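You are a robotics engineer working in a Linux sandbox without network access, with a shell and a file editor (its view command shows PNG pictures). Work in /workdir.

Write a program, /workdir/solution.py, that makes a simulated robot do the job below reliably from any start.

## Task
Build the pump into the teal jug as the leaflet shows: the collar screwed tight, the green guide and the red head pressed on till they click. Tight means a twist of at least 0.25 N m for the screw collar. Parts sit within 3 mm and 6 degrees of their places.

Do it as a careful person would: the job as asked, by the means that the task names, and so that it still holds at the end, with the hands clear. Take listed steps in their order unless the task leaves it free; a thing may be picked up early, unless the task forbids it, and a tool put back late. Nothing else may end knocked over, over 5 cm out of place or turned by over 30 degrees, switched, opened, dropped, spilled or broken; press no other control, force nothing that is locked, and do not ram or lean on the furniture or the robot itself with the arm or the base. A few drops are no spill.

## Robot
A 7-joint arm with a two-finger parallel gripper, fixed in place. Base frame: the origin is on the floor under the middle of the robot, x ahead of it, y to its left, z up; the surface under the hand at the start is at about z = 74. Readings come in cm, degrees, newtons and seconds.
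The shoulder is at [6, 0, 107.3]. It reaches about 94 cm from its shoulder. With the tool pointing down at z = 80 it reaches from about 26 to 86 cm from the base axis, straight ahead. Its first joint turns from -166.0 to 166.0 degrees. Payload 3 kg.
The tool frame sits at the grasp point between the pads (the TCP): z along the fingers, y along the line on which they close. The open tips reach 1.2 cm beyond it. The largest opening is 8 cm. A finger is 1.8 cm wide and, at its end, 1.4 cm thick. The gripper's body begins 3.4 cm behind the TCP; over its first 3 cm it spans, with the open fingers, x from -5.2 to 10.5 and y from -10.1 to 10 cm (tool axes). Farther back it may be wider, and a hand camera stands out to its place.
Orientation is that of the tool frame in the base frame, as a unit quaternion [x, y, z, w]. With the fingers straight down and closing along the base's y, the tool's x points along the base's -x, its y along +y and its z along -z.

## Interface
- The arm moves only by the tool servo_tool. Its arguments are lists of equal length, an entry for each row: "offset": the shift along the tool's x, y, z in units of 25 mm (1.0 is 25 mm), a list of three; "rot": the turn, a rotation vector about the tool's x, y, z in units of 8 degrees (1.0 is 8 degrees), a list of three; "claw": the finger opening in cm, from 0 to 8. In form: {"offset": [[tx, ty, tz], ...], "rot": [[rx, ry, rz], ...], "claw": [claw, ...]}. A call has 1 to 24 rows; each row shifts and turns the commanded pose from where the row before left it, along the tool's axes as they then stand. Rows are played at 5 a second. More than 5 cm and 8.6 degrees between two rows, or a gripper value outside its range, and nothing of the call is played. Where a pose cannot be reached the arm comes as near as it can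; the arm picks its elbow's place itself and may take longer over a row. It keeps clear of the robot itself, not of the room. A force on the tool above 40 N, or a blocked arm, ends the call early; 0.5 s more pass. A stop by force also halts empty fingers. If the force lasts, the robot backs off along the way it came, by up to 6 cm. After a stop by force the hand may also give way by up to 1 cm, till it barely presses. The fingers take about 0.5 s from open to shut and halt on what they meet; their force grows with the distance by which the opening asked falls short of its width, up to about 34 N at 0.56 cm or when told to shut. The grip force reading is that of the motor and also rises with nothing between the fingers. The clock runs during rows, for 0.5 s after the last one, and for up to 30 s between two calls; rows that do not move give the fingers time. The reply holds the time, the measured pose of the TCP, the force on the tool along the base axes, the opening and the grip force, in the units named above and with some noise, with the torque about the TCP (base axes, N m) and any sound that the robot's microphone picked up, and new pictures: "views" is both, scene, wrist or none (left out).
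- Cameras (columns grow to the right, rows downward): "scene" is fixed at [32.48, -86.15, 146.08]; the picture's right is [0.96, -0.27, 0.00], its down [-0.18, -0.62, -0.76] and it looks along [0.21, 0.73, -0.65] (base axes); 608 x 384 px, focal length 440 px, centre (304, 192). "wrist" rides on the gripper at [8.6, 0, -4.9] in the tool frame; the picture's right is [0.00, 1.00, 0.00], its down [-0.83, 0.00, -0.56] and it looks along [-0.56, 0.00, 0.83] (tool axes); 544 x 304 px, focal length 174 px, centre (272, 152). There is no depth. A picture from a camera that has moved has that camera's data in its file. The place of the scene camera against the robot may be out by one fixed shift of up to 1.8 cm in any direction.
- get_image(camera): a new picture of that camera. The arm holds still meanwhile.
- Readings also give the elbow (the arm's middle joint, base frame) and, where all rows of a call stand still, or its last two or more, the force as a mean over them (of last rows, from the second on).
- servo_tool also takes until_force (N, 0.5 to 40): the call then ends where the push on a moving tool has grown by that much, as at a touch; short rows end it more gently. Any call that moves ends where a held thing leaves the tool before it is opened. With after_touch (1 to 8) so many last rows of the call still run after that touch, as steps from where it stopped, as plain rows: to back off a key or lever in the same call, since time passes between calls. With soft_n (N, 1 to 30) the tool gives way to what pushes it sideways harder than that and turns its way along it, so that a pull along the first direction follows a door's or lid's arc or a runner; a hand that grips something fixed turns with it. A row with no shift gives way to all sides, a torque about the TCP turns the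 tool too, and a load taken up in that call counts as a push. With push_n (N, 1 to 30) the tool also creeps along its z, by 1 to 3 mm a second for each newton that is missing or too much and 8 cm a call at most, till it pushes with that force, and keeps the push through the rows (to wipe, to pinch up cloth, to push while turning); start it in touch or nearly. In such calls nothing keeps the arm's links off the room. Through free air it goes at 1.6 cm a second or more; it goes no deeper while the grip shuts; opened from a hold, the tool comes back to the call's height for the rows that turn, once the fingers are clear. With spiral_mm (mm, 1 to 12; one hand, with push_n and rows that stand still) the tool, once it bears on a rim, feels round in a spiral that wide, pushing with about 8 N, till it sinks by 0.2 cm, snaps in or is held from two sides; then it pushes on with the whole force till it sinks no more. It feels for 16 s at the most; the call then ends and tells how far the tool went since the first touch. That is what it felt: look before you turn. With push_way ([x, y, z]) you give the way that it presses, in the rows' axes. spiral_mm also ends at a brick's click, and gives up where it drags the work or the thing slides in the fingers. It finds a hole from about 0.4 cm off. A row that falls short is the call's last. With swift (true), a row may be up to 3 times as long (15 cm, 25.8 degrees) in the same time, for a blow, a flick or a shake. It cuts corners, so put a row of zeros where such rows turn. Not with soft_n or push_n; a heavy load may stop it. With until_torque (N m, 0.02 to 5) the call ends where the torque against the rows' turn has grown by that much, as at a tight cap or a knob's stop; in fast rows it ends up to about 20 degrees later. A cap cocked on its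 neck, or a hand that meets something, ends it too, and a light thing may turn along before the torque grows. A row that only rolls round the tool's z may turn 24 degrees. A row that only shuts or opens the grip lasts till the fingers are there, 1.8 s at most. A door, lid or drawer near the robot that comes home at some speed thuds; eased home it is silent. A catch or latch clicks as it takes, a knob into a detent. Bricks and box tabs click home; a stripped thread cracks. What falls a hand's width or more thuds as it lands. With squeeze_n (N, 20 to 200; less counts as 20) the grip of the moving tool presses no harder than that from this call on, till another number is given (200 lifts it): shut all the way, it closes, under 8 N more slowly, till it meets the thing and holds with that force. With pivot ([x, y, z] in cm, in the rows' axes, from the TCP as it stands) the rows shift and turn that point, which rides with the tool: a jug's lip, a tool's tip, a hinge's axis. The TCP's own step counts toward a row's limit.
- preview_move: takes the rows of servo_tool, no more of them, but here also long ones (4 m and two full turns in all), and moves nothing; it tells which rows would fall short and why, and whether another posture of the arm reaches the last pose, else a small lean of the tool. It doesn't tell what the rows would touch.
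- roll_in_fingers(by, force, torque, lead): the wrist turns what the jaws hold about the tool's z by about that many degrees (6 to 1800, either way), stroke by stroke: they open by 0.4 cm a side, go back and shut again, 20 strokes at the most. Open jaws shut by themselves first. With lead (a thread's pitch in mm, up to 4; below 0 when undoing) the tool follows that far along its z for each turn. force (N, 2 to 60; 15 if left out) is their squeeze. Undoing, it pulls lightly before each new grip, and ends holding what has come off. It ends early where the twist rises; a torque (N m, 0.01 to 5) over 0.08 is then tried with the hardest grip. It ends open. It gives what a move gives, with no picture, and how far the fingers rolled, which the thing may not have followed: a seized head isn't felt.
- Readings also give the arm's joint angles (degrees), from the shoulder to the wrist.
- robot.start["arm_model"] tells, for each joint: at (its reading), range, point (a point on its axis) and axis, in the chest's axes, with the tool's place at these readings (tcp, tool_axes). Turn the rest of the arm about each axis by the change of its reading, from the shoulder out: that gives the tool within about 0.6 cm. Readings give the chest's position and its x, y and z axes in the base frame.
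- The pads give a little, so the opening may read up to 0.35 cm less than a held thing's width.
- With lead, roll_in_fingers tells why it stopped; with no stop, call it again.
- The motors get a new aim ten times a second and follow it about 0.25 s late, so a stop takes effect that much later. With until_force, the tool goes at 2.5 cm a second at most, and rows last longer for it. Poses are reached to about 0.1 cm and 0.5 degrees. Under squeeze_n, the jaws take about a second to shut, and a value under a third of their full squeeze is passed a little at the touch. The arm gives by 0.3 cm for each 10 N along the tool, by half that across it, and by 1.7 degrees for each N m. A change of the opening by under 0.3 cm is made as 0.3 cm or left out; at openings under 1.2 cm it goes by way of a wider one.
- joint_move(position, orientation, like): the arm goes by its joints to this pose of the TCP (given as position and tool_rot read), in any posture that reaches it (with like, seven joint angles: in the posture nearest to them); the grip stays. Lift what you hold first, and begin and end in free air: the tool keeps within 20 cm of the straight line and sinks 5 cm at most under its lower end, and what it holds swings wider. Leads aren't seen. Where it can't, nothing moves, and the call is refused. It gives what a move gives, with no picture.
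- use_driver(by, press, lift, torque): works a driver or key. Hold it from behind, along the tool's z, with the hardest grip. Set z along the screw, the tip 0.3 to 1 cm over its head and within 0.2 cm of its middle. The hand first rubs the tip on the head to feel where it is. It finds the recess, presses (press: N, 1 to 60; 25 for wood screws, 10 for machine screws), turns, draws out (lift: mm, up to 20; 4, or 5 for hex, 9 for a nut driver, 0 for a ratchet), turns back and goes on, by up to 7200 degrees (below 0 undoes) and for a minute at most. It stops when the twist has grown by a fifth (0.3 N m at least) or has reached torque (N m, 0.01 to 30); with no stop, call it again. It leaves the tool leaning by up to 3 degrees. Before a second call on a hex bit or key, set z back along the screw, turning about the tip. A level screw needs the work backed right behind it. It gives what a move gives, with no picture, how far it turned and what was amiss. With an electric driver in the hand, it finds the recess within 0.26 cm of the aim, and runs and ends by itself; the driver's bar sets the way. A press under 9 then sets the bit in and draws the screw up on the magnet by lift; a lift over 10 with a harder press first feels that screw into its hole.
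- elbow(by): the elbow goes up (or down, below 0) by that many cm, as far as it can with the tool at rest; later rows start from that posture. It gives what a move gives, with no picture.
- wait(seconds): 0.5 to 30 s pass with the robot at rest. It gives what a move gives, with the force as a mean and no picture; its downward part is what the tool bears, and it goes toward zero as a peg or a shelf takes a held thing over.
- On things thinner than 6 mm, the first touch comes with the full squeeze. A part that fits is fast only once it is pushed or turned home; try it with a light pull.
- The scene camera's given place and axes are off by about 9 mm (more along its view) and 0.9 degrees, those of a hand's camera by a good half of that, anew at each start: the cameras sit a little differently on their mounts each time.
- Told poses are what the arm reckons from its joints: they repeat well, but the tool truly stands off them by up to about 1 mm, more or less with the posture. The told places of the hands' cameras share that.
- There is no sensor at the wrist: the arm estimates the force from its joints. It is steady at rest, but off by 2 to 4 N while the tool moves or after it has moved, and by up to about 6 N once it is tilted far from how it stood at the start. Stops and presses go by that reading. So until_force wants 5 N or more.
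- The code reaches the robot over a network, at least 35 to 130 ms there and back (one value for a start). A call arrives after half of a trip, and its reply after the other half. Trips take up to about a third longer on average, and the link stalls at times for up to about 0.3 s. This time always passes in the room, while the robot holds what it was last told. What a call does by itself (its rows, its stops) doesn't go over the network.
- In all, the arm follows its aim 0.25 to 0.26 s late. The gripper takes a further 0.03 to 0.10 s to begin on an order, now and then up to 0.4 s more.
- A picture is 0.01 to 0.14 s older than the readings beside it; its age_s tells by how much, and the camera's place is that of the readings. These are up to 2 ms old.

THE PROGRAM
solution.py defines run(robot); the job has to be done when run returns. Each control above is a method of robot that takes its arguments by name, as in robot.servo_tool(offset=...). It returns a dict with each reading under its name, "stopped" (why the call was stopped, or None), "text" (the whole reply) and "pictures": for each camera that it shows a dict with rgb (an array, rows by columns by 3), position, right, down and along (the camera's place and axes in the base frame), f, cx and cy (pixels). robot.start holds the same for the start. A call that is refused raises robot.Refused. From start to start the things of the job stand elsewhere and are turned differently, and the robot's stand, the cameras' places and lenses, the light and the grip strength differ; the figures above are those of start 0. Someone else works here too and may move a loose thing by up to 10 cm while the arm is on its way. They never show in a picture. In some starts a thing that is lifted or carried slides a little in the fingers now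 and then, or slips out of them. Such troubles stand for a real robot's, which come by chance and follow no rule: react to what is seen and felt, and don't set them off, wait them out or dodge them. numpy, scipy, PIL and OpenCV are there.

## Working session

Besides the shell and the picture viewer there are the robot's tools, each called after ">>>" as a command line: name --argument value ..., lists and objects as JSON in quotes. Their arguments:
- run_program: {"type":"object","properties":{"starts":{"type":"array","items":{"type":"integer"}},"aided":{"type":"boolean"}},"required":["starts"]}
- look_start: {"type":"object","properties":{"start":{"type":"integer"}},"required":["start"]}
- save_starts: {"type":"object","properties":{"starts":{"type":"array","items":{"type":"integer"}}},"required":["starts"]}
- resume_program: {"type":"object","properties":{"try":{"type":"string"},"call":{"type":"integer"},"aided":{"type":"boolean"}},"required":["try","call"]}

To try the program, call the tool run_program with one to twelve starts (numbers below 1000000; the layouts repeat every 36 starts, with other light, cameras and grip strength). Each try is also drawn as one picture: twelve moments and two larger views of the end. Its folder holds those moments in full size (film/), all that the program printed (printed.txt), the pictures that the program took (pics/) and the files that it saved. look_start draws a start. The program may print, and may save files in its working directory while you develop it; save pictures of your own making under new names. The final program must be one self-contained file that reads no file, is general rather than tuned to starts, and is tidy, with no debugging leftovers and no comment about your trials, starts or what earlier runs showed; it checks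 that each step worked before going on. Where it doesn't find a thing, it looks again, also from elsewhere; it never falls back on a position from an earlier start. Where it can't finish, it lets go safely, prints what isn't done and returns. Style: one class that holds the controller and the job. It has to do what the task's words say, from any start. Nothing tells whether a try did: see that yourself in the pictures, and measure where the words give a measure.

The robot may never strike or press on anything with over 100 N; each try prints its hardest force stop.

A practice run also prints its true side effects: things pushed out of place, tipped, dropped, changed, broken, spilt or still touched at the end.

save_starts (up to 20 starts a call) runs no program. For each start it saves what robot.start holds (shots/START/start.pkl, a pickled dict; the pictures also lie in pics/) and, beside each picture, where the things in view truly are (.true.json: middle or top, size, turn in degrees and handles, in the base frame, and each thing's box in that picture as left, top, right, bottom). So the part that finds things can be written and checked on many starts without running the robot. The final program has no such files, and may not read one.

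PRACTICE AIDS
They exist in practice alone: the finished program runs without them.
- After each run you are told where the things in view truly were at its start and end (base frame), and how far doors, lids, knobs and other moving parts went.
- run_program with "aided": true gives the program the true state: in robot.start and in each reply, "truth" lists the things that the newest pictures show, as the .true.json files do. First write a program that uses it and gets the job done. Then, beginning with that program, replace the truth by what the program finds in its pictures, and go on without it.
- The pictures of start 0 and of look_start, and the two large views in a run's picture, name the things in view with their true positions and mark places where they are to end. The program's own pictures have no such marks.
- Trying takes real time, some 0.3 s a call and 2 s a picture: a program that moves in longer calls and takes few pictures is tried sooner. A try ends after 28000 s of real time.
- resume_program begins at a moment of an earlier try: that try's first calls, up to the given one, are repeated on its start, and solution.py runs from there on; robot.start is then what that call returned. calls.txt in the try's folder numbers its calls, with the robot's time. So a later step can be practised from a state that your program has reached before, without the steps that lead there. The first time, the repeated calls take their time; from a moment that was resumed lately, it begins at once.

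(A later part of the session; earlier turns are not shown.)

```bash
cd /workdir; cat src/d_see.py
```

```text
    # ---------------------------------------------------------------- pictures

    def picture(self, data, camera="wrist"):
        """A picture with its maps, the camera's place and the tool's pose."""
        rgb = np.asarray(data["rgb"], np.float32)
        axes = Rotation.from_matrix(np.stack([data["right"], data["down"], data["along"]], 1)).as_matrix()
        position = place(self.pose, CAMERA_IN_TOOL) if camera == "wrist" else np.array(data["position"], float)
        picture = SimpleNamespace(rgb=rgb, maps=evidence_maps(rgb, self.greys.setdefault(camera, table_grey(rgb))),
                                  told=(position, axes), tool=self.pose, opening=self.opening,
                                  f=data["f"], centre=np.array([data["cx"], data["cy"]]) - 0.5)
        self.remount([picture], self.mount if camera == "wrist" else np.zeros(6))
        picture.clear = uncovered(picture, finger_clouds(picture) if camera == "wrist" else [])
        return picture

    def remount(self, pictures, mount):
        for picture in pictures:
            picture.camera = compose(picture.told, (mount[:3], turn(mount[3:], 1)))

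    def snap(self, camera="wrist"):
        return self.picture(self.robot.get_image(camera=camera)["pictures"][camera], camera)

    def view(self, target, distance, heading, slant, apart=0.0):
        """Looks at a point from about that distance and slant, `apart` from a heading; gives one picture or none.

        A look straight down is taken from whatever heading allows it.
        """
        slants = np.arange(-24, 66, 8) + slant % 8
        options = grid(heading + np.arange(-165, 181, 15), slants, distance + np.array([0, 4, 9]))
        axes = tool_axes(options[:, 0], options[:, 1] - 26)
        rays = axes @ unit(np.array([-0.44, 0, 0.9]))
        positions = target - rays * options[:, 2:] - axes @ CAMERA_IN_TOOL
        balls = self.tool_balls()
        gaps = np.minimum(self.clearance(balls, positions, axes), self.height(balls, positions, axes))
        sight = target - rays[:, None] * np.arange(1.5, distance, 1.0)[:, None]
        free = (gaps > 2.2) & (self.fixture_distance(sight).min(1) > 0.3)
        costs = (np.abs(np.abs(options[:, 0] - heading) - apart) / 24 * (slant != 0)
                 + np.abs(options[:, 1] - slant) / (12 if slant else 2) + (options[:, 2] - distance) / 3
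                 + np.abs(wrap(options[:, 0] - heading_of(target - self.shoulder) - 45)) / 200)
        for i, joints in self.reachable(positions, axes, np.where(free, costs, np.inf)):
            if self.accessible((positions[i], axes[i]), joints):
                try:
                    self.travel((positions[i], axes[i]), joints)
                except Mishap:
                    break
                self.move(rest=1)
                return [self.snap()]
        return []

    # ---------------------------------------------------------------- finding the fixtures

    def support(self, pictures, marks, poses, softness):
        """How well the pictures show a fixture at each of some poses.

        `marks` lists the name of a map, points in the fixture's frame, and the weight of that map at them.
        """
        total = 0
        for picture in pictures:
            for name, points, weight in marks:
                key = (name, softness)
                if key not in picture.maps:
                    picture.maps[key] = (blur(picture.maps[name], softness) - 0.5) * picture.clear
                pixels = project(picture, poses[0][:, None] + points @ np.swapaxes(poses[1], 1, 2))
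                total = total + weight * sample(picture.maps[key], pixels).mean(1)
        return total / len(pictures)

    def locate(self, pictures, marks, guesses, calibrate=False):
        """Pose of a fixture, improved from the best of some guesses (x, y, heading), and its support."""
        def poses(rows):
            return np.column_stack([rows[:, :2], np.full(len(rows), TABLE_Z)]), turn(UP, rows[:, 2])

        def misfit(values, softness):
            if calibrate:
                self.mount[:3] = values[3:]
                self.remount(pictures, self.mount)
            return -self.support(pictures, marks, poses(values[None]), softness)[0]

        values = guesses[self.support(pictures, marks, poses(guesses), 3).argmax()]
        values = np.append(values, self.mount[:3] if calibrate else [])
        for softness in (3, 1.5):
            steps = np.diag([0.3, 0.3, 1, 0.1, 0.1, 0.1][:len(values)]) * softness
            values = minimize(misfit, values, (softness,), "Nelder-Mead", options={
                "initial_simplex": np.vstack([values, values + steps]), "xatol": 0.02, "fatol": 1e-3}).x
        return on_table(*values[:3]), -misfit(values, 1.5)

    def locate_bench(self, pictures):
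        """Finds the jug and its holders anywhere in the first picture; gives the support for them."""
        picture = pictures[0]
        _, _, sizes, centres = cv2.connectedComponentsWithStats(np.uint8(picture.maps["jug"] * picture.clear > 0.5))
        pixels = centres[1 + np.argsort(-sizes[1:, cv2.CC_STAT_AREA])[:4]]
        rays = np.column_stack([(pixels - picture.centre) / picture.f, np.ones(len(pixels))]) @ picture.camera[1].T
        spots = picture.camera[0] + rays * (TABLE_Z + 7.5 - picture.camera[0][2]) / rays[:, 2:]
        if len(spots) == 0:
            return 0
        nearby = grid([-1.5, 0, 1.5], [-1.5, 0, 1.5], np.arange(-180, 180, 4))
        guesses = np.vstack([nearby + spot * [1, 1, 0] for spot in spots])
        self.bench, support = self.locate(pictures, BENCH_MARKS, guesses)
        return support

    def locate_leaflet(self, pictures):
        guesses = grid(np.arange(6, 28, 1.0), np.arange(-16, 17, 2.0), np.arange(-24, 25, 4.0))
        guesses[:, :2] = place(self.bench, guesses * [1, 1, 0])[:, :2]
        guesses[:, 2] += heading_of(self.bench[1][:, 0])
        guesses[0] = *self.leaflet[0][:2], heading_of(self.leaflet[1][:, 0])
        self.leaflet, support = self.locate(pictures, LEAFLET_MARKS, guesses)
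        return support

    # ---------------------------------------------------------------- finding the parts

    def open_ground(self, picture, name):
        """Mask of the pixels in which a loose part could not be mistaken for something else that is known."""
        screws = [(x - 0.3, x + 0.3, y - 0.3, y + 0.3, 0.6) for x, y in SCREWS]
        boxes = STAND + [(-JUG_HALF, JUG_HALF, -JUG_HALF, JUG_HALF, JUG_SHOULDER - 1)]
        boxes += screws if name in ("ball", "spring") else CRADLE
        clouds = [place(self.bench, box_points(*box)) for box in boxes]
        clouds.append(place(self.leaflet, grid(np.linspace(0, 1, 9), np.linspace(-1, 1, 9))[:, [0, 1, 0]] * LEAFLET))
        clouds.append(place(self.bench, grid(TABLE_EDGE_X - np.array([60, 9, 0]), np.arange(-90, 91, 5), [0])))
        clouds += [place(pose, part_points(other)) for other, pose in self.parts.items()
                   if other in self.seated or (other != name and name not in HUES)]
        return uncovered(picture, clouds) * picture.clear

    def likeness(self, name, views, pose, shifts):
        """How well a part's silhouette fits the evidence in some views, for each shift of a pose."""
        agreement, seen = 0, 0
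        for picture, layers in views:
            points, _, outward, silhouette = outline(name, local(pose, picture.camera[0]))
            pairs = points[silhouette] + np.multiply.outer([-0.22, 0.3], outward[silhouette])
            inside, outside = sample(layers, project(picture, place(pose, pairs)[:, None] + shifts[:, None]))
            weight = np.minimum(inside[..., 1], outside[..., 1])
            agreement = agreement + ((inside[..., 0] - outside[..., 0]) * weight).mean(1)
            seen = seen + weight.mean(1)
        return agreement / (seen + 0.25)

    def match(self, name, views, spot):
        """The resting pose near a spot that fits colours and edges best: its mark, pose, likeness and share."""
        def shifted(axes, spot, reach, step):
            pose = resting_pose(name, axes, self.ground(spot))
            shifts = grid(*[np.arange(-reach, reach + step / 2, step)] * 2, [0])
            scores = self.likeness(name, views, pose, shifts)
            return scores.max(), axes, spot + shifts[scores.argmax()]

        def score(entry):
            return entry[0]

        found, reach = [], max(1.3, middle_of(name)[2] * 0.7)
        for rank, (tilt, spin) in enumerate(RESTS[name]):
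            turnable = tilt % 180 > 0 or name == "head"
            count = (48 if name in ("head", "barrel", "piston") else 24) if turnable else 1
            tries = [shifted(turn(UP, heading) @ turn(EYE[1], tilt) @ turn(UP, spin), spot, reach, 0.3)
                     for heading in np.arange(count) * 360 / count]
            best = int(np.argmax([entry[0] for entry in tries]))
            for _, axes, near in [tries[best], tries[best - count // 2]] if turnable else tries:
                likeness, axes, near = max((shifted(turn(UP, change) @ axes, near, 0.4, 0.1)
                                            for change in ((-8, -4, 0, 4, 8) if turnable else [0])), key=score)
                if likeness > max(0.12, 0.7 * max(map(score, found), default=0) - 0.4):
                    pose, share = self.refine(name, resting_pose(name, axes, self.ground(near)), [p for p, _ in views])
                    found.append((0.5 * likeness + share + 0.08 * (rank == 0), pose, likeness, share))
        return max(found, key=score, default=(0, None, 0, 0))

    def refine(self, name, pose, pictures):
        """Pose of a resting part by the edges in some pictures, and the share of its outline that lies on edges."""
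        return self.track(name, [pose], pictures, resting_freedom(pose))

    def propped(self, name, pictures):
        """The pose of a loose part that has been found, which may lean on something beside it."""
        pose = self.parts[name]
        if name in ("ball", "spring") or self.distance(place(pose, part_points(name)), name).min() > 0.5:
            return pose
        starts = [resting_pose(name, turn(axis, angle) @ pose[1], self.ground(self.spot_of(name)))
                  for angle in (11, 24) for axis in turn(UP, np.arange(0, 360, 45))[:, 0]]
        leaning, share = self.track(name, starts, pictures, [0.4, 0.4, 0.3, 6, 6, 5])
        return leaning if share > self.refine(name, pose, pictures)[1] + 0.05 else pose

    def find(self, name, pictures, around=None):
        """Looks for a loose part in some pictures, all over the table or around a point; notes its pose if found."""
        xs, ys = np.arange(TABLE_EDGE_X + 1, WALL_X - 2, 0.5), np.arange(-52, 58, 0.5)
        spots = self.ground(place(self.bench, grid(xs, ys, [0])))
        wanted = self.fixture_distance(spots + UP) > 0.3
        if around is not None:
            wanted &= np.linalg.norm((spots - around)[:, :2], axis=1) < 13
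        for lead, spot in self.false_leads:
            wanted &= (lead != name) | (np.linalg.norm((spots - spot)[:, :2], axis=1) > 1.5)
        views, sums = [], 0
        for picture in pictures:
            mask = self.open_ground(picture, name)
            views.append((picture, np.dstack([picture.maps[name], mask])))
            nearness = np.minimum(1, 28 / np.linalg.norm(spots - picture.camera[0], axis=1, keepdims=True)) ** 2
            pixels = project(picture, spots + 0.7 * UP)
            sums = sums + nearness * sample(np.dstack([picture.maps[name] * mask, mask]), pixels)
        votes = blur((sums[:, 0] / (sums[:, 1] + 0.3) * wanted).reshape(len(xs), len(ys)), 1 if name == "ball" else 1.8)
        peaks = np.flatnonzero((votes == maximum_filter(votes, 11)) & (votes > max(0.06, 0.5 * votes.max())))
        best = (0, None, 0, 0)
        for spot in spots[peaks[np.argsort(-votes.ravel()[peaks])[:3]]]:
            patch = spot + part_points("seal")
            worth = [sample(layers[..., 1], project(picture, patch)).mean() / np.linalg.norm(spot - picture.camera[0])
                     for picture, layers in views]
            chosen = [views[i] for i in np.argsort(worth)[::-1][:3] if worth[i] > 0]
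            best = max(best, self.match(name, chosen, spot), key=lambda entry: entry[0])
        _, pose, likeness, share = best
        found = likeness > 0.27 and likeness + share > 0.7
        if found:
            self.parts[name] = pose
        return found

    def track(self, name, starts, pictures, freedom, basis=EYE):
        """The best fit of a part from several starting poses, the first being the likeliest, and its share."""
        fits = [self.fit({name: pose}, pictures, {name: freedom}, basis) for pose in starts]
        best = np.argmax([shares[name] + 0.05 * (index == 0) for index, (_, shares) in enumerate(fits)])
        return fits[best][0][name], fits[best][1][name]

    def edge_terms(self, name, pose, picture, reach):
        """Gaps in pixels between a part's outline and the edges in a picture, and how they change.

        The changes are by a shift and turn of the part (six columns) and of the camera (six more).
        """
        points, tangents = outline(name, local(pose, picture.camera[0]))[:2]
        points, tangents = place(pose, points), tangents @ pose[1].T
        pixels = project(picture, points)
        sight = points + np.arange(0.3, 14, 0.35)[:, None, None] * unit(picture.camera[0] - points)
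        keep = sample(picture.clear, pixels) > 0.99
        if keep.any():
            keep[keep] = self.distance(sight[:, keep], skip=name).min(0) > 0
        if keep.sum() < 4:
            return np.empty(0), np.empty((0, 12)), 0
        points, pixels = points[keep], pixels[keep]
        normals = unit(project(picture, points + 0.01 * tangents[keep]) - pixels)[:, ::-1] * [1, -1]
        gaps, strengths = nearest_edges(picture.rgb, pixels, normals, reach)
        q = local(picture.camera, points)
        slope = np.column_stack([normals, -(normals * q[:, :2]).sum(1) / q[:, 2]]) * picture.f / q[:, 2:]
        in_room = slope @ picture.camera[1].T
        changes = np.hstack([in_room, np.radians(np.cross(points - place(pose, middle_of(name)), in_room)),
                             -slope, -np.radians(np.cross(q, slope))])
        clear = strengths > 7
        return gaps[clear], changes[clear], len(gaps)

    def fit(self, poses, pictures, freedom, basis=EYE, calibrate=False, reaches=(4, 3, 2, 2, 1.5)):
        """Improves the poses of parts, and if asked the camera's mount, by the edges in some pictures.

        `freedom` gives for each part the shifts and turns that are to be expected along the axes `basis`.
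        Gives the poses and the share of each outline that lies on an edge.
        """
        poses, frame = dict(poses), np.kron(np.eye(2), basis)
        spread = np.concatenate([freedom[name] for name in poses] + [MOUNT_SPREAD if calibrate else [1e-6] * 6])
        total, shares = np.zeros(len(spread)), {}
        for reach in reaches:
            gaps, rows = [], []
            for i, name in enumerate(poses):
                gap, changes, counts = zip(*[self.edge_terms(name, poses[name], p, reach) for p in pictures])
                gap, changes = np.concatenate(gap), np.vstack(changes)
                shares[name] = np.sum(np.abs(gap) < 0.8) / (sum(counts) + 5)
                row = np.zeros((len(gap), len(spread)))
                row[:, 6 * i:6 * i + 6], row[:, -6:] = changes[:, :6] @ frame, changes[:, 6:]
                gaps.append(gap)
                rows.append(row)
            gaps, rows, step = np.concatenate(gaps), np.vstack(rows), 0 * total
            for width in (reach, reach / 2, reach / 3, reach / 4, reach / 4):
                weighted = rows.T / (1 + ((gaps - rows @ step) / width) ** 2)
                step = np.linalg.solve(weighted @ rows + np.diag(spread ** -2), weighted @ gaps - total / spread ** 2)
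            total += step
            for name, change in zip(poses, step.reshape(-1, 6) @ frame.T):
                axes = turn(change[3:], 1) @ poses[name][1]
                poses[name] = (place(poses[name], middle_of(name)) + change[:3] - axes @ middle_of(name), axes)
            if calibrate:
                self.mount += step[-6:]
                self.remount(pictures, self.mount)
        return poses, shares
```

```bash
cd /workdir; cat src/e_plan.py
```

```text
    # ---------------------------------------------------------------- planning

    def hand_gaps(self, opening, positions, axes, skip=None):
        """For each tool pose, the room that fingers and hand have to spare; below zero they come too near."""
        fingers = finger_balls(opening + 0 * positions[:, 0])
        over_table = self.height(fingers, positions, axes) - 0.08
        gaps = np.minimum(over_table * np.where(over_table > 0, 10, 2), self.height(HAND, positions, axes) - 0.3)
        for balls, margin in ((fingers, 0.1), (np.broadcast_to(HAND, (len(axes),) + HAND.shape), 0.35)):
            rows = gaps > -1.5
            if rows.any():
                room = self.clearance(balls[rows], positions[rows], axes[rows], skip) - margin
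                gaps[rows] = np.minimum(gaps[rows], room)
        return gaps

    def own_gaps(self, name, opening, positions, axes):
        """For each tool pose, the gap between a loose part and the fingers or the hand that are to take it."""
        pose = self.parts[name]
        return np.min([(part_distance(name, local(pose, carried(balls, positions, axes))) - balls[..., 3]).min(1)
                       for balls in (finger_balls(opening), HAND + [0, 0, 0, 0.2])], 0)

    def is_lying(self, name):
        return name != "ball" and abs(self.parts[name][1][2, 2]) < 0.9

    def repetition(self, axes):
        """How much the grasps with some tool axes are like those that have just failed."""
        return ramp(np.abs(axes[:, :, 1] @ np.reshape(self.fumbles, (-1, 3)).T), 0.8, 0.95).sum(1)

    def direct_grasp(self, name):
        """The best level grasp with which a loose part can go straight into the pump, if there is one."""
        step, pose = STEPS[name], self.parts[name]
        headings = heading_of(pose[1][:, 2]) + np.array([0, 180]) if self.is_lying(name) else np.arange(-180, 180, 10)
        useless = set()
        for slack, shifts in ((1.3, [0]), (0.8, [0, -0.4, 0.4])):
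            heading, pitch, choice, low, ahead = grid(headings, np.arange(-45, 35, 5), range(len(step.stations)),
                                                      [0.3, 0.55, 0.75], shifts).T
            axes, stations = tool_axes(heading, pitch), np.take(step.stations, choice.astype(int))
            pad = 0.3 * UP - low[:, None] * axes[:, 2] + ahead[:, None] * np.cross(axes[:, 2], EYE[1])
            contacts = place(pose, np.outer(stations, UP))
            positions = contacts - np.einsum("nij,nj->ni", axes, pad)
            fits = (np.abs(pad[:, 0]) < 0.6) & (pad[:, 2] < 0.9)
            fits[fits] = self.own_gaps(name, step.width + 0.3, positions[fits], axes[fits]) > 0
            gaps = np.full(len(axes), -1.0)
            gaps[fits] = np.minimum(self.hand_gaps(step.width + slack, positions[fits], axes[fits], name),
                                    self.clearance(finger_balls(step.width), positions[fits], axes[fits], name) - 0.1)
            axis = pose[1][:, 2] @ axes
            lean = np.degrees(np.arctan2(-axis[:, 0], -axis[:, 2]))
            eyes = positions + HOVER * UP + axes @ CAMERA_IN_TOOL
            sight = contacts + (eyes - contacts) * np.linspace(0.1, 0.9, 9)[:, None, None]
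            costs = (np.abs(lean - step.lean) / 12 + choice + low + 3 * np.abs(ahead) + 4 * ramp(gaps, 1.2, 0)
                     + 3 * (self.fixture_distance(sight).min(0) < 0.3) + 5 * self.repetition(axes)
                     + np.abs(wrap(heading - heading_of(pose[0] - self.shoulder) - 30)) / 150)
            if name == "head":
                costs += 3 * np.abs(axes[:, :, 1] @ pose[1][:, 0])
            for i, joints in self.reachable(positions, axes, np.where(gaps > 0, costs, np.inf)):
                tool, kind = (positions[i], axes[i]), (round(lean[i]), choice[i], low[i], heading[i] * (name == "head"))
                grip = gripped(name, relative(tool, pose), stations[i])
                if kind in useless or not self.seating(name, grip):
                    useless.add(kind)
                elif self.accessible(tool, joints):
                    return Grasp(tool, joints, step.width + slack, step.width, stations[i], gaps[i])
        return None

    def judge_grasps(self, name, rows, laying_costs):
        """Tool poses, postures, openings, room to spare and costs for rows of the values that `any_grasp` varies."""
        side, skew, pitch, roll, station, pad_x, pad_z, aside, slack = rows.T
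        pose, width = self.parts[name], width_at(name, station)
        heading = heading_of(pose[1][:, 2]) + 180 * np.round(side) if self.is_lying(name) else 360 * side
        level, axes = tool_axes(heading, pitch), tool_axes(heading + skew, pitch, roll)
        contacts, pad = place(pose, np.outer(station, UP)), np.column_stack([pad_x, aside, pad_z])
        positions = contacts - np.einsum("nij,nj->ni", axes, pad)
        opening = np.minimum(width + slack + 2 * np.abs(aside), 8)
        shut = self.own_gaps(name, width + 0.3, contacts - np.einsum("nij,nj->ni", level, pad * [1, 0, 1]), level)
        room = np.min([self.hand_gaps(opening, positions, axes, name), 5 * shut,
                       self.clearance(finger_balls(width), positions, axes, name) - 0.1]
                      + [2 * self.own_gaps(name, opening, positions + rise * UP, axes) - 0.3 for rise in (0, 0.6)], 0)
        joints, near = np.zeros((len(rows), 7)), room >= min(np.median(room), -0.3)
        joints[near], missed = self.solve(positions[near], axes[near])
        room[near] = np.minimum(room[near], self.arm_clearance(joints[near]) - 0.7) - 2 * missed - 0.5 * (missed > 0)
        axis = pose[1][:, 2] @ level
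        costs = (np.abs(roll) / 25 + np.abs(skew) / 15 + np.abs(aside) / 1.5 + np.abs(pad_x) + 3 * ramp(pad_z, 0.6, 1)
                 + np.abs(station - STEPS[name].stations[0]) / 8 + strain(joints) / 3 + 3 * self.repetition(axes)
                 + np.interp(np.arctan2(-axis[:, 0], -axis[:, 2]), *laying_costs)
                 - 10 * np.minimum(room, 0.4) - 20 * np.minimum(room, 0) + 100 * ~near)
        return positions, axes, joints, opening, room, costs

    def any_grasp(self, name):
        """A grasp that gets a part out of a tight spot, leaning or drawing it between the jaws if need be."""
        stations = STEPS[name].stations * 2 if name == "ball" else (0.3, 2 * middle_of(name)[2] - 0.3)
        low, high = np.transpose([(0, 1), np.multiply((-25, 25), self.is_lying(name)), (-60, 40), (-35, 35),
                                  stations, (-0.55, 0.55), (-0.3, 0.9), (-3, 3), (0.5, 2)])
        leans = np.arange(-180, 181, 6.0)
        grips = [(0.6 * UP - STEPS[name].stations[0] * axes[2], axes.T) for axes in tool_axes(0, leans)]
        laying_costs = (np.radians(leans), [self.laying(name, grip)[0] * (name != "ball") for grip in grips])
        random = np.random.default_rng(len(self.false_leads) + len(self.fumbles))
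        rows = random.uniform(low, high, (3000, len(low)))
        rows[::2, [1, 7]] *= 0.1
        costs = self.judge_grasps(name, rows, laying_costs)[-1]
        for count, spread in zip(np.geomspace(200, 8, 24).astype(int), np.geomspace(0.2, 0.01, 24)):
            parents, brood = rows[np.argsort(costs)[:count], None], max(4, 400 // count)
            changes = random.normal(0, spread, (count, brood, len(low))) * (high - low)
            changes *= random.random(changes.shape) < 0.6
            broods = np.clip(parents + changes * (np.arange(brood) > 0)[:, None], low, high)
            costs = self.judge_grasps(name, np.vstack(broods), laying_costs)[-1].reshape(count, brood)
            rows, costs = broods[np.arange(count), costs.argmin(1)], costs.min(1)
        positions, axes, joints, openings, room, costs = self.judge_grasps(name, rows, laying_costs)
        for i in np.argsort(costs):
            tool, station = (positions[i], axes[i]), rows[i, 4]
            if room[i] > -0.05 and self.accessible(tool, joints[i]):
                return Grasp(tool, joints[i], openings[i], width_at(name, station), station, room[i])
        return None

    def strokes(self, name):
        """The straight ways along which a loose part can slide to a handier spot, best first."""
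        points = place(self.parts[name], part_points(name)[::3])
        points[:, 2] = np.maximum(points[:, 2], points[:, 2].min() + 0.35)
        heading, length = grid(np.arange(0, 360, 15), [0, 4] if name == "ball" else [0, 3, 6, 10, 15]).T
        strokes = turn(UP, heading)[:, :, 0] * length[:, None]
        gaps = self.distance(points + np.multiply.outer(np.linspace(0, 1, 12), strokes)[:, :, None], name).min((0, 2))
        ends = self.spot_of(name) + strokes
        inward = (self.shoulder - ends) * [1, 1, 0]
        shaft = ends + np.arange(2, 20, 2.0)[:, None, None] * unit(0.4 * unit(inward) + UP)
        costs = np.abs(np.linalg.norm(inward, axis=1) - 54).clip(10) / 2 - self.distance(shaft, name).min(0).clip(0, 8)
        good = np.flatnonzero((gaps > min(gaps[0], 0.4) - 0.1) & (costs < costs[0] - 0.2))
        return strokes[good[np.argsort((costs + length / 10)[good])]]

    def raking(self, name):
        """Tool pose, posture and stroke with which the lowest tip of the hand or its load moves a loose part.

        The tip goes behind the ball, and into or onto the top of any other part.
        """
        points = place(self.parts[name], part_points(name))
        top = points[points[:, 2] > points[:, 2].max() - 0.1].mean(0)
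        axes = tool_axes(*grid(np.arange(-180, 180, 15), np.arange(-65, 66, 10), np.arange(-30, 31, 15)).T)
        balls = self.tool_balls()
        bottoms = carried(balls, 0 * axes[:, 0], axes) - np.outer(balls[:, 3], UP)
        lowest = bottoms[..., 2].argmin(1)
        tips = bottoms[np.arange(len(axes)), lowest]
        pointed = lowest == len(HAND) + len(finger_balls(0)) if self.held else lowest >= len(HAND)
        slant = tilt_of(axes @ self.grip[1]) if self.held else 180 - tilt_of(axes)
        axes, tips, slant = (values[pointed & (slant < 60)] for values in (axes, tips, slant))
        for stroke in self.strokes(name)[:25]:
            positions = top - 0.75 * UP - 1.4 * unit(stroke) * (name == "ball") - tips
            gaps = np.min([self.clearance(balls, positions + t * stroke, axes, name) for t in (0, 0.3, 0.6, 1)], 0)
            room = self.clearance(HAND, positions, axes)
            costs = np.where((gaps > 0.1) & (room > 0.6), slant / 10 - gaps.clip(0, 1) - room.clip(0, 3), np.inf)
            for i, joints in islice(self.reachable(positions, axes, costs), 20):
                line = np.linspace(positions[i], positions[i] + stroke, 6)
                postures, missed = self.solve(line, axes[[i] * 6], np.tile(joints, (6, 1)))
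                if (not missed.any() and self.arm_clearance(postures).min() > 0.8
                        and self.accessible((positions[i], axes[i]), joints)):
                    return (positions[i], axes[i]), joints, stroke
        return None

    def spout_heading(self):
        return heading_of(self.parts["neck"][1][:, 0]) + SPOUT_HEADING

    def release_height(self, name, grip):
        """How far down into the pump the hand can take a part."""
        fingers = finger_balls(STEPS[name].width)
        return max(STEPS[name].seat, STEPS[name].rim + 0.12 - (local(grip, fingers[:, :3])[:, 2] - fingers[:, 3]).min())

    def seating(self, name, grip):
        """The axes that a part so gripped is to have over the jug, and the arm's posture there; None if it can't."""
        step, release = STEPS[name], self.release_height(name, grip)
        if release > step.engaged:
            return None
        upright = turn(UP, np.array([self.spout_heading()]) if name == "head" else np.arange(0, 360, 10))
        axes = upright @ grip[1].T
        positions = self.parts["neck"][0] + (release + 0.2) * UP - axes @ grip[0]
        gaps = self.hand_gaps(open_width(name), positions, axes)
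        costs = np.linalg.norm(turn_between(self.pose[1], axes), axis=1) / 100 + 3 * ramp(gaps, 1.0, 0)
        costs += np.abs(wrap(heading_of(axes[:, :, 1]) - heading_of(positions - self.shoulder) - 135)) / 80
        for i, joints in self.reachable(positions, axes, np.where(gaps > 0, costs, np.inf)):
            line = positions[i] + np.outer(step.mouth + np.array([1.5, 6]) - release, UP)
            joints, missed = self.solve(line, axes[[i, i]], np.array([joints, joints]))
            if not missed.any():
                return upright[i], joints[0]
        return None

    def laying(self, name, grip):
        """The best way to put down a part so gripped: its cost, the hand's pitch and the height to let go from."""
        pitches = np.arange(-70, 50, 2.0)
        axes = tool_axes(0, pitches)
        lowest = (place(grip, part_points(name)) @ axes[:, 2].T).min(0)
        positions = self.bench[0] - np.outer(lowest, UP)
        drops = np.max([0.4 - self.height(HAND, positions, axes), 0 * pitches + 0.05,
                        0.1 - self.height(finger_balls(STEPS[name].width), positions, axes)], 0)
        misses = np.abs(tilt_of(axes @ grip[1])[:, None] - [tilt for tilt, _ in RESTS[name]])
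        costs = (misses / 4 + 30 * (misses > 14) + 10 * np.arange(len(RESTS[name]))).min(1) + 2.5 * drops
        best = np.where(drops < 2.5, costs, np.inf).argmin()
        return costs[best], pitches[best], drops[best]

    def laying_pose(self, name, grip):
        """Tool pose and posture that put a part down on a free spot nearby, where it is easy to grip."""
        _, pitch, drop = self.laying(name, grip)
        spots = place(self.bench, grid(np.arange(-26, 10, 3), np.arange(-36, 42, 3), [0]))
        room = np.min([self.distance(spots + UP, name), self.distance(spots + 9 * UP, name) - 2], 0)
        costs = np.linalg.norm(spots - self.pose[0], axis=1) / 12 + 10 * ramp(room, 12, 4)
        costs += 10 * ramp(np.abs(np.linalg.norm((spots - self.shoulder)[:, :2], axis=1) - 54), 6, 16) ** 2
        spot, heading = grid(np.argsort(costs)[:12], np.arange(-180, 180, 15)).T
        spot, axes = spot.astype(int), tool_axes(heading, pitch)
        offset = resting_pose(name, tool_axes(0, pitch) @ grip[1], drop * UP)[0] - tool_axes(0, pitch) @ grip[0]
        positions = spots[spot] + turn(UP, heading) @ offset
        gaps = self.hand_gaps(open_width(name), positions, axes, name)
        costs = costs[spot] + 4 * ramp(gaps, 0.2, 0)
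        costs += np.abs(wrap(heading - heading_of(positions - self.shoulder) - 45)) / 60
        for i, joints in self.reachable(positions, axes, np.where(gaps > -0.1, costs, np.inf)):
            if self.accessible((positions[i], axes[i]), joints):
                return (positions[i], axes[i]), joints
        raise Stuck(f"there is no room to put the {name} down")
```

```bash
cd /workdir; sed -n 1,260p src/f_job.py
```

```text
    # ---------------------------------------------------------------- looking round

    def tour(self, spots):
        """Pictures of spots of the bench from above."""
        ahead = heading_of(self.bench[1][:, 0])
        return [picture for x, y, heading in spots
                for picture in self.view(place(self.bench, [x, y, 0]), 25, ahead + heading, 5)]

    def close_ups(self, target, distance, slant):
        """Two pictures of a point from headings a quarter turn apart."""
        return [picture for apart in (0, 90)
                for picture in self.view(target, distance, self.heading(), slant, apart)]

    def find_bench(self):
        """Finds the jug, its holders and the leaflet: first with the scene camera, then from above."""
        for side in (0, 1, -1):
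            if side:
                self.move(np.array([36, 25 * side, 116.0]))
            scene = self.snap("scene")
            if self.locate_bench([scene]) < 0.2:
                continue
            from_afar = self.bench
            self.leaflet = compose(self.bench, (np.array([8.0, 0, 0]), EYE))
            overview = self.view(place(self.bench, [-5, 8, 12]), 24, heading_of(self.bench[1][:, 0]), 20)
            if overview and self.locate_bench(overview) > 0.4:
                scene.camera = compose(self.bench, relative(from_afar, scene.camera))
                self.locate_leaflet([scene] + overview)
                return overview
        raise Stuck("the jug is nowhere to be seen")

    def survey(self):
        """Finds the fixtures and the loose parts, and how the wrist camera sits on its mount."""
        pictures = self.find_bench() + self.tour(NEAR_SPOTS)
        guess = np.append(self.bench[0][:2], heading_of(self.bench[1][:, 0]))
        self.bench = self.locate(pictures, BENCH_MARKS, guess[None], calibrate=True)[0]
        self.locate_leaflet(pictures)
        self.parts["neck"] = self.bench
        self.calibrate(pictures)
        neck = self.bench[0] + NECK_TOP * UP
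        self.pump_pictures = self.view(neck, 13, guess[2] + 180, 5) + self.close_ups(neck, 13, 50)
        self.calibrate(pictures + self.pump_pictures)
        for spots in ([], FAR_SPOTS):
            missing = [name for name in RESTS if name not in self.parts]
            pictures += self.tour(spots if missing else [])
            for name in missing:
                self.find(name, pictures)
        self.calibrate(pictures + self.pump_pictures)

    def calibrate(self, pictures):
        """Fits the camera's mount together with the neck and the parts that have clear edges."""
        self.remount(pictures, self.mount)
        poses = {name: pose for name, pose in self.parts.items() if name not in ("ball", "spring")}
        freedom = {name: resting_freedom(pose) for name, pose in poses.items()}
        freedom["neck"] = [0.2, 0.2, 0.03, 0.001, 0.001, 0.001]
        self.parts.update(self.fit(poses, pictures, freedom, calibrate=True, reaches=(4, 3, 3, 2, 2, 1.5))[0])
        self.bench = self.parts["neck"]

    def spot_of(self, name):
        return place(self.parts[name], middle_of(name))

    def has_moved(self, name, pictures):
        """Whether some pictures show the place of a loose part without it."""
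        pictures = [p for p in pictures if self.edge_terms(name, self.parts[name], p, 2)[2] > 15]
        if not pictures:
            return False
        pose, share = self.refine(name, self.parts[name], pictures)
        likeness = self.likeness(name, [(p, np.dstack([p.maps[name], p.clear])) for p in pictures], pose, 0 * EYE[:1])
        return share + likeness[0] < 0.55 or np.linalg.norm(place(pose, middle_of(name)) - self.spot_of(name)) > 0.5

    def examine(self, name):
        """Measures a loose part from close by, after a search if it isn't where it was; gives the pictures."""
        overview = []
        for spots in ([], NEAR_SPOTS, FAR_SPOTS):
            overview += self.tour(spots)
            for _ in range(3):
                if name not in self.parts and not (overview and self.find(name, overview)):
                    break
                spot = self.spot_of(name)
                pictures = self.close_ups(spot, 17, 20)
                if not (pictures and self.find(name, pictures, spot)):
                    self.false_leads.append((name, spot))
                    del self.parts[name]
                elif np.linalg.norm(self.spot_of(name) - spot) < 3:
                    for other in set(self.parts) - {name, *self.seated}:
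                        if np.linalg.norm(self.spot_of(other) - spot) < 20 and self.has_moved(other, pictures):
                            self.find(other, pictures, self.spot_of(other))
                    self.parts[name] = self.propped(name, pictures)
                    return pictures
        self.false_leads = []
        raise Mishap(f"the {name} is nowhere to be seen")

    # ---------------------------------------------------------------- handling

    def measure_grip(self, slides, freedom):
        """Measures how the held part sits in the fingers, down which it may have slid; gives the picture."""
        picture, pose = self.snap(), compose(self.pose, self.grip)
        starts = [(pose[0] - slide * UP, pose[1]) for slide in slides]
        pose, share = self.track(self.held, starts, [picture], freedom, turn(UP, self.heading()))
        if share > 0.3:
            self.grip = relative(self.pose, pose)
        return picture

    def hover(self, pose, joints):
        """Brings the tool to rest a little over a pose; gives that position."""
        rise = self.above(pose, joints, pose[0][2] + HOVER)
        if not rise:
            raise Mishap("there is no way down for the hand")
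        self.travel((rise.top, pose[1]), rise.joints)
        self.move(rise.top, pose[1], rest=1)
        return rise.top

    def pick(self, name, planner):
        """Takes up a loose part with a grasp that a planner gives; tells whether that worked."""
        for _ in range(3):
            pictures = self.examine(name)
            grasp, spot = planner(name), self.spot_of(name)
            if not grasp:
                break
            self.move(claw=grasp.opening)
            hover = self.hover(grasp.pose, grasp.joints)
            pictures.append(self.snap())
            if self.has_moved(name, pictures[-1:]):
                continue
            self.parts[name] = self.refine(name, self.parts[name], pictures)[0]
            position = grasp.pose[0] + (self.spot_of(name) - spot) * [1, 1, 0]
            self.move(position, step=0.5, rest=1, until_force=10)
            if (np.linalg.norm(self.pose[0] - position) < 0.3
                    and self.move(claw=0, squeeze_n=STEPS[name].squeeze, rest=4)
                    and -0.4 < self.opening - grasp.width < 0.2):
                self.held, self.held_width, self.clicked, self.fumbles = name, self.opening, False, []
                self.grip = gripped(name, relative(self.pose, self.parts.pop(name)), grasp.station)
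                self.measure_grip([0], [0.15, 0.05, 0.02, 0.2, 0.2, 3])
                self.glide(hover)
                return True
            self.fumbles.append(grasp.pose[1][:, 1])
            self.move(claw=grasp.opening, rest=2)
            self.glide(hover)
        return False

    def let_go(self):
        """Takes the load off the hand, opens it and lifts it clear."""
        self.move(self.pose[0])
        name, self.held = self.held, None
        self.parts[name] = compose(self.pose, self.grip)
        self.move(claw=open_width(name), rest=3)
        self.glide(self.aim[0] + HOVER * UP)

    def set_down(self):
        """Puts the held part on a free spot of the table."""
        name = self.held
        pose, joints = self.laying_pose(name, self.grip)
        self.travel((pose[0] + 2 * UP, pose[1]), joints)
        self.move(*pose, step=0.3, until_force=8)
        self.let_go()
        self.parts[name] = resting_pose(name, self.parts[name][1], self.ground(self.spot_of(name)))

    def rake(self, name):
        """Draws a part out of a tight spot with the barrel's thin end or a fingertip; False if there is no way."""
        if "barrel" in (name, *self.seated) or not (self.pick("barrel", self.direct_grasp)
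                                                    or self.pick("barrel", self.any_grasp)):
            self.move(claw=0, rest=3)
        plan = self.raking(name)
        if plan:
            (position, axes), joints, stroke = plan
            self.hover((position, axes), joints)
            if self.held:
                position = position + axes @ self.grip[0]
                self.measure_grip(SLIDES, SLIDING_FREEDOM)
                position -= axes @ self.grip[0]
                self.move(position + 1.5 * UP, step=1)
            self.move(position, step=0.3, rest=1, until_force=6)
            start = self.pose[0]
            self.move(self.aim[0] + stroke, step=0.3, rest=1, until_force=15)
            self.parts[name] = resting_pose(name, self.parts[name][1],
                                            self.ground(self.spot_of(name) + self.pose[0] - start))
            self.move(self.pose[0] + 2 * UP, step=1)
        if self.held:
            self.set_down()
        return bool(plan)

    def shift(self, name):
        """Moves a loose part to a free spot; tells whether that worked."""
        for _ in range(8):
            if self.pick(name, self.any_grasp):
                self.set_down()
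                return True
            if not self.rake(name):
                break
        return False

    def clear_the_way(self):
        """Moves the parts that are hard to get at, or would be later, when the pump has grown."""
        if self.held:
            self.set_down()
        for index, name in enumerate(STEPS):
            now = self.parts
            self.parts = now | {done: (self.on_axis("neck", STEPS[done].seat), EYE) for done in list(STEPS)[:index]}
            later = name in now and (self.direct_grasp(name) or self.any_grasp(name))
            self.parts, room = now, later.room if later else -1
            if name in now and room < 0.25 and not ((grasp := self.any_grasp(name)) and grasp.room <= room):
                self.shift(name)

    def fetch(self, name):
        """Takes up a part so that it can go into the pump; if need be, it or a neighbour is first put elsewhere."""
        for _ in range(10):
            if self.pick(name, self.direct_grasp):
                return
            if self.pick(name, self.any_grasp):
                if name == "ball" and self.seating(name, self.grip):
                    return
                self.set_down()
            elif not self.rake(name):
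                gaps = {other: np.linalg.norm(self.spot_of(other) - self.spot_of(name))
                        for other in set(self.parts) - {name, *self.seated}}
                if not any(self.shift(other) for other in sorted(gaps, key=gaps.get) if gaps[other] < 12):
                    break
        raise Mishap(f"there is no way to grip the {name}")

    # ---------------------------------------------------------------- building

    def on_axis(self, base, height):
        """The point at a height over the table that lies under or over the top of a part of the pump."""
        return np.append(place(self.parts[base], 2 * middle_of(base))[:2], self.bench[0][2] + height)

    def holding(self, upright, spot):
        """The tool's pose that gives the held part those axes, with its lower end at a spot."""
        axes = upright @ self.grip[1].T
        return spot - axes @ self.grip[0], axes

    def load_height(self):
        return compose(self.pose, self.grip)[0][2] - self.bench[0][2]

    def insert(self, name):
        """Carries the held part over the pump, lowers it in and lets go."""
        step, seating = STEPS[name], self.seating(name, self.grip)
        if not seating:
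            raise Mishap(f"the {name} can't go in as it is held")
        upright, joints = seating
        self.travel(self.holding(upright, self.on_axis(step.base, step.mouth + 1.5)), joints)
        for _ in range(3):
            self.move(*self.holding(upright, self.on_axis(step.base, step.mouth + 1.5)), rest=1)
            picture = self.measure_grip(SLIDES, SLIDING_FREEDOM)
            picture.clear *= uncovered(picture, [place(compose(self.pose, self.grip), part_points(name))])
            self.follow(step.base, self.pump_pictures + [picture], [0.1, 0.1, 0.02, 0.3, 0.3, 0.01])
            release = self.release_height(name, self.grip)
            if release > step.engaged:
                break
            self.settle(self.holding(upright, self.on_axis(step.base, step.mouth + 0.8)))
            for base, height in ((step.base, step.mouth - 1.2), ("barrel" if name == "guide" else step.base, release)):
                if not self.move(*self.holding(upright, self.on_axis(base, max(height, release))), step=0.25, rest=1,
                                 until_force=step.push):
                    break
            if self.load_height() > step.engaged + 0.1 and name not in ("barrel", "ball"):
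                self.move(self.pose[0] + 0.1 * UP)
                self.push(max(step.push, 10), spiral_mm=3)
            if self.load_height() < step.engaged + 0.1:
                self.seated.append(name)
                return self.let_go()
            self.move(self.aim[0] + (step.mouth + 1.5 - self.load_height()) * UP, step=1)
```

```bash
cd /workdir; sed -n 261,500p src/f_job.py; grep -n "TESTDROP" runs/037_start62/trace.txt | cut -c1-100
```

```text
        raise Mishap(f"the {name} doesn't go in")

    def press_home(self, name):
        """Presses a part down with the fingertips, and harder if it doesn't give way or click."""
        step = STEPS[name]
        home = self.on_axis("barrel" if name in ("piston", "guide") else step.base, step.seat + 1.2)
        start = home + max(0, self.parts[name][0][2] + 1.2 - home[2]) * UP + 2 * middle_of(name) + 2 * UP
        home += 2 * middle_of(name)
        axes = tool_axes(np.arange(0, 360, 15), np.zeros(24))
        costs = np.linalg.norm(turn_between(self.pose[1], axes), axis=1)
        for i, joints in self.reachable(np.tile(start, (24, 1)), axes, costs):
            self.travel((start, axes[i]), joints)
            self.move(start, axes[i], claw=step.tips, rest=4)
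            self.move(home - 0.3 * UP, step=0.3, until_force=8)
            loaded = self.push(30)[0]
            if loaded[2] > home[2] + 0.3 or (name in SNAP_FITS and not self.clicked):
                self.move(loaded - 0.2 * UP, step=0.3, rest=4)
            self.parts[name] = (self.on_axis("neck", step.seat), self.parts[name][1])
            self.move(home + HOVER * UP, step=1.5)
            return
        raise Mishap(f"the fingers can't get on top of the {name}")

    def stroke_range(self):
        """The widest run of headings, clockwise, over which the leaning hand can turn the collar."""
        headings = np.arange(360, -361, -5.0)
        axes = tool_axes(headings, 0 * headings + STEPS["collar"].lean)
        positions = self.on_axis("barrel", COLLAR_HOME + COLLAR_WAIST) - axes @ COLLAR_GRIP
        joints, missed = self.solve(positions, axes)
        good = (missed == 0) & (self.arm_clearance(joints) > 1.5) & (self.hand_gaps(6, positions, axes, "collar") > 0)
        joined = good[1:] & good[:-1] & (np.abs(np.diff(joints, axis=0)).max(1) < 12)
        runs = np.split(np.arange(len(headings)), np.flatnonzero(~joined) + 1)
        run = max(runs, key=len)[1:-1][:45]
        if len(run) < 8:
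            raise Stuck("there is no room to turn the collar")
        return headings[run[0]], 5.0 * (len(run) - 1), joints[run[0]]

    def orbit(self, angle, rate, **options):
        """Turns the hand about the collar's axis, clockwise for an angle below zero; tells whether it got there."""
        count = int(abs(angle) / rate) + 1
        return self.play(np.zeros((count, 3)), np.tile(self.pose[1][2] * angle / count, (count, 1)),
                         pivot=COLLAR_GRIP.tolist(), **options)

    def twist(self, steps):
        """The torque about the vertical as the hand is urged on clockwise in small steps, till there is ample."""
        ample, readings = self.reply["moment"][2] + 3 * TIGHT, []
        for _ in range(steps):
            self.orbit(-1.5, 2)
            readings.append(self.reply["moment"][2])
            if readings[-1] > ample:
                return readings[-1]
        return np.mean(readings[steps // 4:])

    def stroke(self, span):
        """Turns the gripped collar and lets go; gives its height and, if it may have come to a stop, its twist."""
        stopped = False
        while span > 20 and not stopped:
            angle = min(span - 15, 70)
            stopped = not self.orbit(-angle, 7, push_n=7, push_way=(-self.pose[1][2]).tolist(), until_torque=0.5)
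            span -= angle
        height = place(self.pose, COLLAR_GRIP)[2] - self.bench[0][2] - COLLAR_WAIST
        if not stopped and height > COLLAR_HOME + 0.3:
            self.move(claw=6, rest=3)
            return height, 0.0
        loaded = self.twist(8)
        self.move(claw=6, rest=3)
        return max(height, COLLAR_HOME), loaded - self.twist(2)

    def screw_collar(self):
        """Turns the collar down stroke by stroke, till it bears more than the twist that counts as tight."""
        start, span, joints = self.stroke_range()
        axes = tool_axes(start, STEPS["collar"].lean)
        height, tight = self.parts["collar"][0][2] - self.bench[0][2], False
        self.move(claw=6)
        self.travel((self.on_axis("barrel", height + COLLAR_WAIST + HOVER) - axes @ COLLAR_GRIP, axes), joints)
        for _ in range(int(2000 / span) + 4):
            self.move(self.on_axis("barrel", height + COLLAR_WAIST) - axes @ COLLAR_GRIP, axes, step=1, rest=1)
            self.move(claw=0, squeeze_n=32, rest=4)
            if abs(self.opening - STEPS["collar"].width + 0.1) > 0.3:
                break
            height, twist = self.stroke(span)
            self.parts["collar"] = (self.on_axis("barrel", height), EYE)
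            tight = twist > 1.4 * TIGHT and height < COLLAR_HOME + 0.55
            if tight:
                break
            self.aim = self.pose
            self.move(self.on_axis("barrel", height + COLLAR_WAIST + 0.1) - self.pose[1] @ COLLAR_GRIP)
            if twist > 1.4 * TIGHT:  # it has jammed on its way down, so it is turned back
                self.move(claw=0, rest=4)
            self.orbit((start - self.heading() + 20) % 360 - 20, 8)
            self.move(claw=6)
        self.move(claw=6, rest=3)
        self.move(self.pose[0] + HOVER * UP)
        if not tight:
            raise Mishap("the collar isn't tight")

    def aim_spout(self):
        """Turns the head on its stem if the spout points off its heading; tells whether it was right as it stood."""
        pose = self.parts["head"]
        error = wrap(self.spout_heading() - heading_of(pose[1][:, 0]))
        if abs(error) < 2.5:
            return True
        axes = tool_axes(heading_of(pose[1][:, 0]) + np.array([0, 180]), np.zeros(2))
        positions = np.tile(place(pose, (STEPS["head"].stations[0] + 0.6) * UP), (2, 1))
        self.move(claw=open_width("head"))
        for i, joints in self.reachable(positions, axes, np.zeros(2)):
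            self.travel((positions[i] + HOVER * UP, axes[i]), joints)
            self.move(positions[i], step=0.5, until_force=10)
            self.move(claw=0, squeeze_n=20, rest=4)
            self.move(axes=turn(UP, error) @ axes[i], rest=1, until_torque=0.3)
            self.move(claw=open_width("head"), rest=3)
            self.move(positions[i] + HOVER * UP, step=1.5)
            break
        return False

    # ---------------------------------------------------------------- checking

    def follow(self, name, pictures, freedom):
        """Improves the pose of a part of the pump where some pictures show it clearly."""
        pose, share = self.track(name, [self.parts[name]], pictures, freedom)
        if share > 0.4:
            self.parts[name] = pose

    def from_above(self, height, radii):
        """A picture from straight over the barrel, and the pixels of circles round its axis, a degree apart."""
        for picture in self.view(self.on_axis("barrel", STEPS["ball"].mouth), 13, self.heading(), 0):
            spokes = turn(UP, np.arange(360.0)) @ self.bench[1][:, 0]
            return picture, project(picture, self.on_axis("barrel", height) + np.multiply.outer(radii, spokes))
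        raise Mishap("the camera can't get over the pump")

    def measure_jug(self):
        """Finds by its four corners how far the jug has turned in its cradle."""
        picture, circles = self.from_above(9, np.arange(4, 7, 0.1))
        corners = sample(picture.maps["jug"], circles) @ np.exp(4j * np.radians(np.arange(360)))
        self.parts["neck"] = (self.bench[0], turn(UP, np.angle(-corners.sum(), deg=True) / 4) @ self.bench[1])

    def bore_shades(self):
        """The brightness down the barrel, ring by ring, against that of its rim; None if the floor can't be seen."""
        picture, circles = self.from_above(9, np.append(np.arange(0.1, 1.25, 0.1), 1.5))
        shades = np.log(sample(picture.rgb.mean(2) + 4, circles).mean(1))
        aside = np.linalg.norm((picture.camera[0] - self.on_axis("barrel", 0))[:2])
        return shades[:-1] - shades[-1] if aside < 1.2 else None

    def inspect(self, name):
        """Looks at the top of the pump; gives the height of a part over its seat, or None if it isn't there."""
        step = STEPS[name]
        home = self.on_axis("barrel" if name == "guide" else step.base, COLLAR_HOME if name == "collar" else step.seat)
        self.parts[name] = (home, turn(UP, self.spout_heading()))
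        if name in ("ball", "spring"):
            shades = self.bore_shades()
            there = shades is None or self.bore is None or np.abs(shades - self.bore).max() > 0.3
            self.bore = shades if there else self.bore
        else:
            self.pump_pictures = self.close_ups(home + 1.8 * middle_of(name), 14, 40)
            if not self.pump_pictures:
                raise Mishap("the camera can't get at the pump")
            shifts = np.vstack([np.outer([0, 0.35, 0.7, 1.1, 1.6], UP), grid([-0.15, 0.15], [-0.15, 0.15], [0])])
            starts = [(home + shift, self.parts[name][1]) for shift in shifts]
            if name == "head":
                starts += [(home, turn(UP, self.spout_heading() + change)) for change in np.arange(-27, 28, 6)]
            self.parts[name], share = self.track(name, starts, self.pump_pictures, [0.2, 0.2, 0.2, 2, 2, 4])
            there = share > 0.52
            for other in {"barrel", "piston"} & set(self.seated[:-1]):
                self.follow(other, self.pump_pictures, [0.15, 0.15, 0.02, 1.5, 1.5, 0.01])
        if there:
            return self.spot_of(name)[2] - home[2] - middle_of(name)[2]
        self.seated.remove(name)
        del self.parts[name]
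        return None

    # ---------------------------------------------------------------- the job

    def install(self, name):
        """One step of the leaflet; after a mishap, a further call goes on from how things then stand."""
        if self.held:
            self.set_down()
        again = name in self.seated and self.inspect(name) is not None
        if not again:
            self.fetch(name)
            self.insert(name)
        if name == "collar":
            self.screw_collar()
            self.measure_jug()
        elif name in PUSH_FITS or (again and STEPS[name].tips is not None):
            self.press_home(name)
        excess = self.inspect(name)
        if excess is None:
            raise Mishap(f"the {name} isn't in the pump")
        if excess > 0.25 or (name in SNAP_FITS and not self.clicked and not again):
            raise Mishap(f"the {name} isn't home")
        if name == "barrel":
            self.bore = self.bore_shades()
        if name == "head" and not self.aim_spout():
            raise Mishap("the spout pointed off its heading")

    def persist(self, action, *arguments):
        """Repeats an action till it ends without a mishap."""
        for _ in range(7):
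            try:
                return action(*arguments)
            except (Mishap, self.robot.Refused) as mishap:
                print(f"{mishap}; trying again")
        raise Stuck("the tries are used up")

    def withdraw(self):
        """Puts down whatever is still held, if need be right where it is, and lifts the hand clear."""
        with suppress(Stuck, Mishap):
            if self.held:
                self.set_down()
        with suppress(Mishap):
            if self.held:
                self.move(np.append(self.pose[0][:2], TABLE_Z), step=0.5, until_force=8)
                self.let_go()
        self.move(self.pose[0] + 2 * HOVER * UP, step=1.5, until_force=15)

    def build(self):
        """The whole job."""
        to_do = list(STEPS)
        try:
            self.persist(self.survey)
            self.persist(self.clear_the_way)
            while to_do:
                self.persist(self.install, to_do[0])
                to_do.pop(0)
            print("the pump is built")
        except Stuck as trouble:
            print(f"{trouble}; not done: {', '.join(to_do)}")
        self.withdraw()


def run(robot):
    PumpBuilder(robot).build()
36:  52 TESTDROP seal [ -9.88 -21.19  16.05]
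80: 136 TESTDROP barrel [-17.47  16.66  16.15]
111: 210 TESTDROP ball [-15.53   0.67   9.84]
136: 261 TESTDROP spring [-10.24 -20.43  15.77]
```

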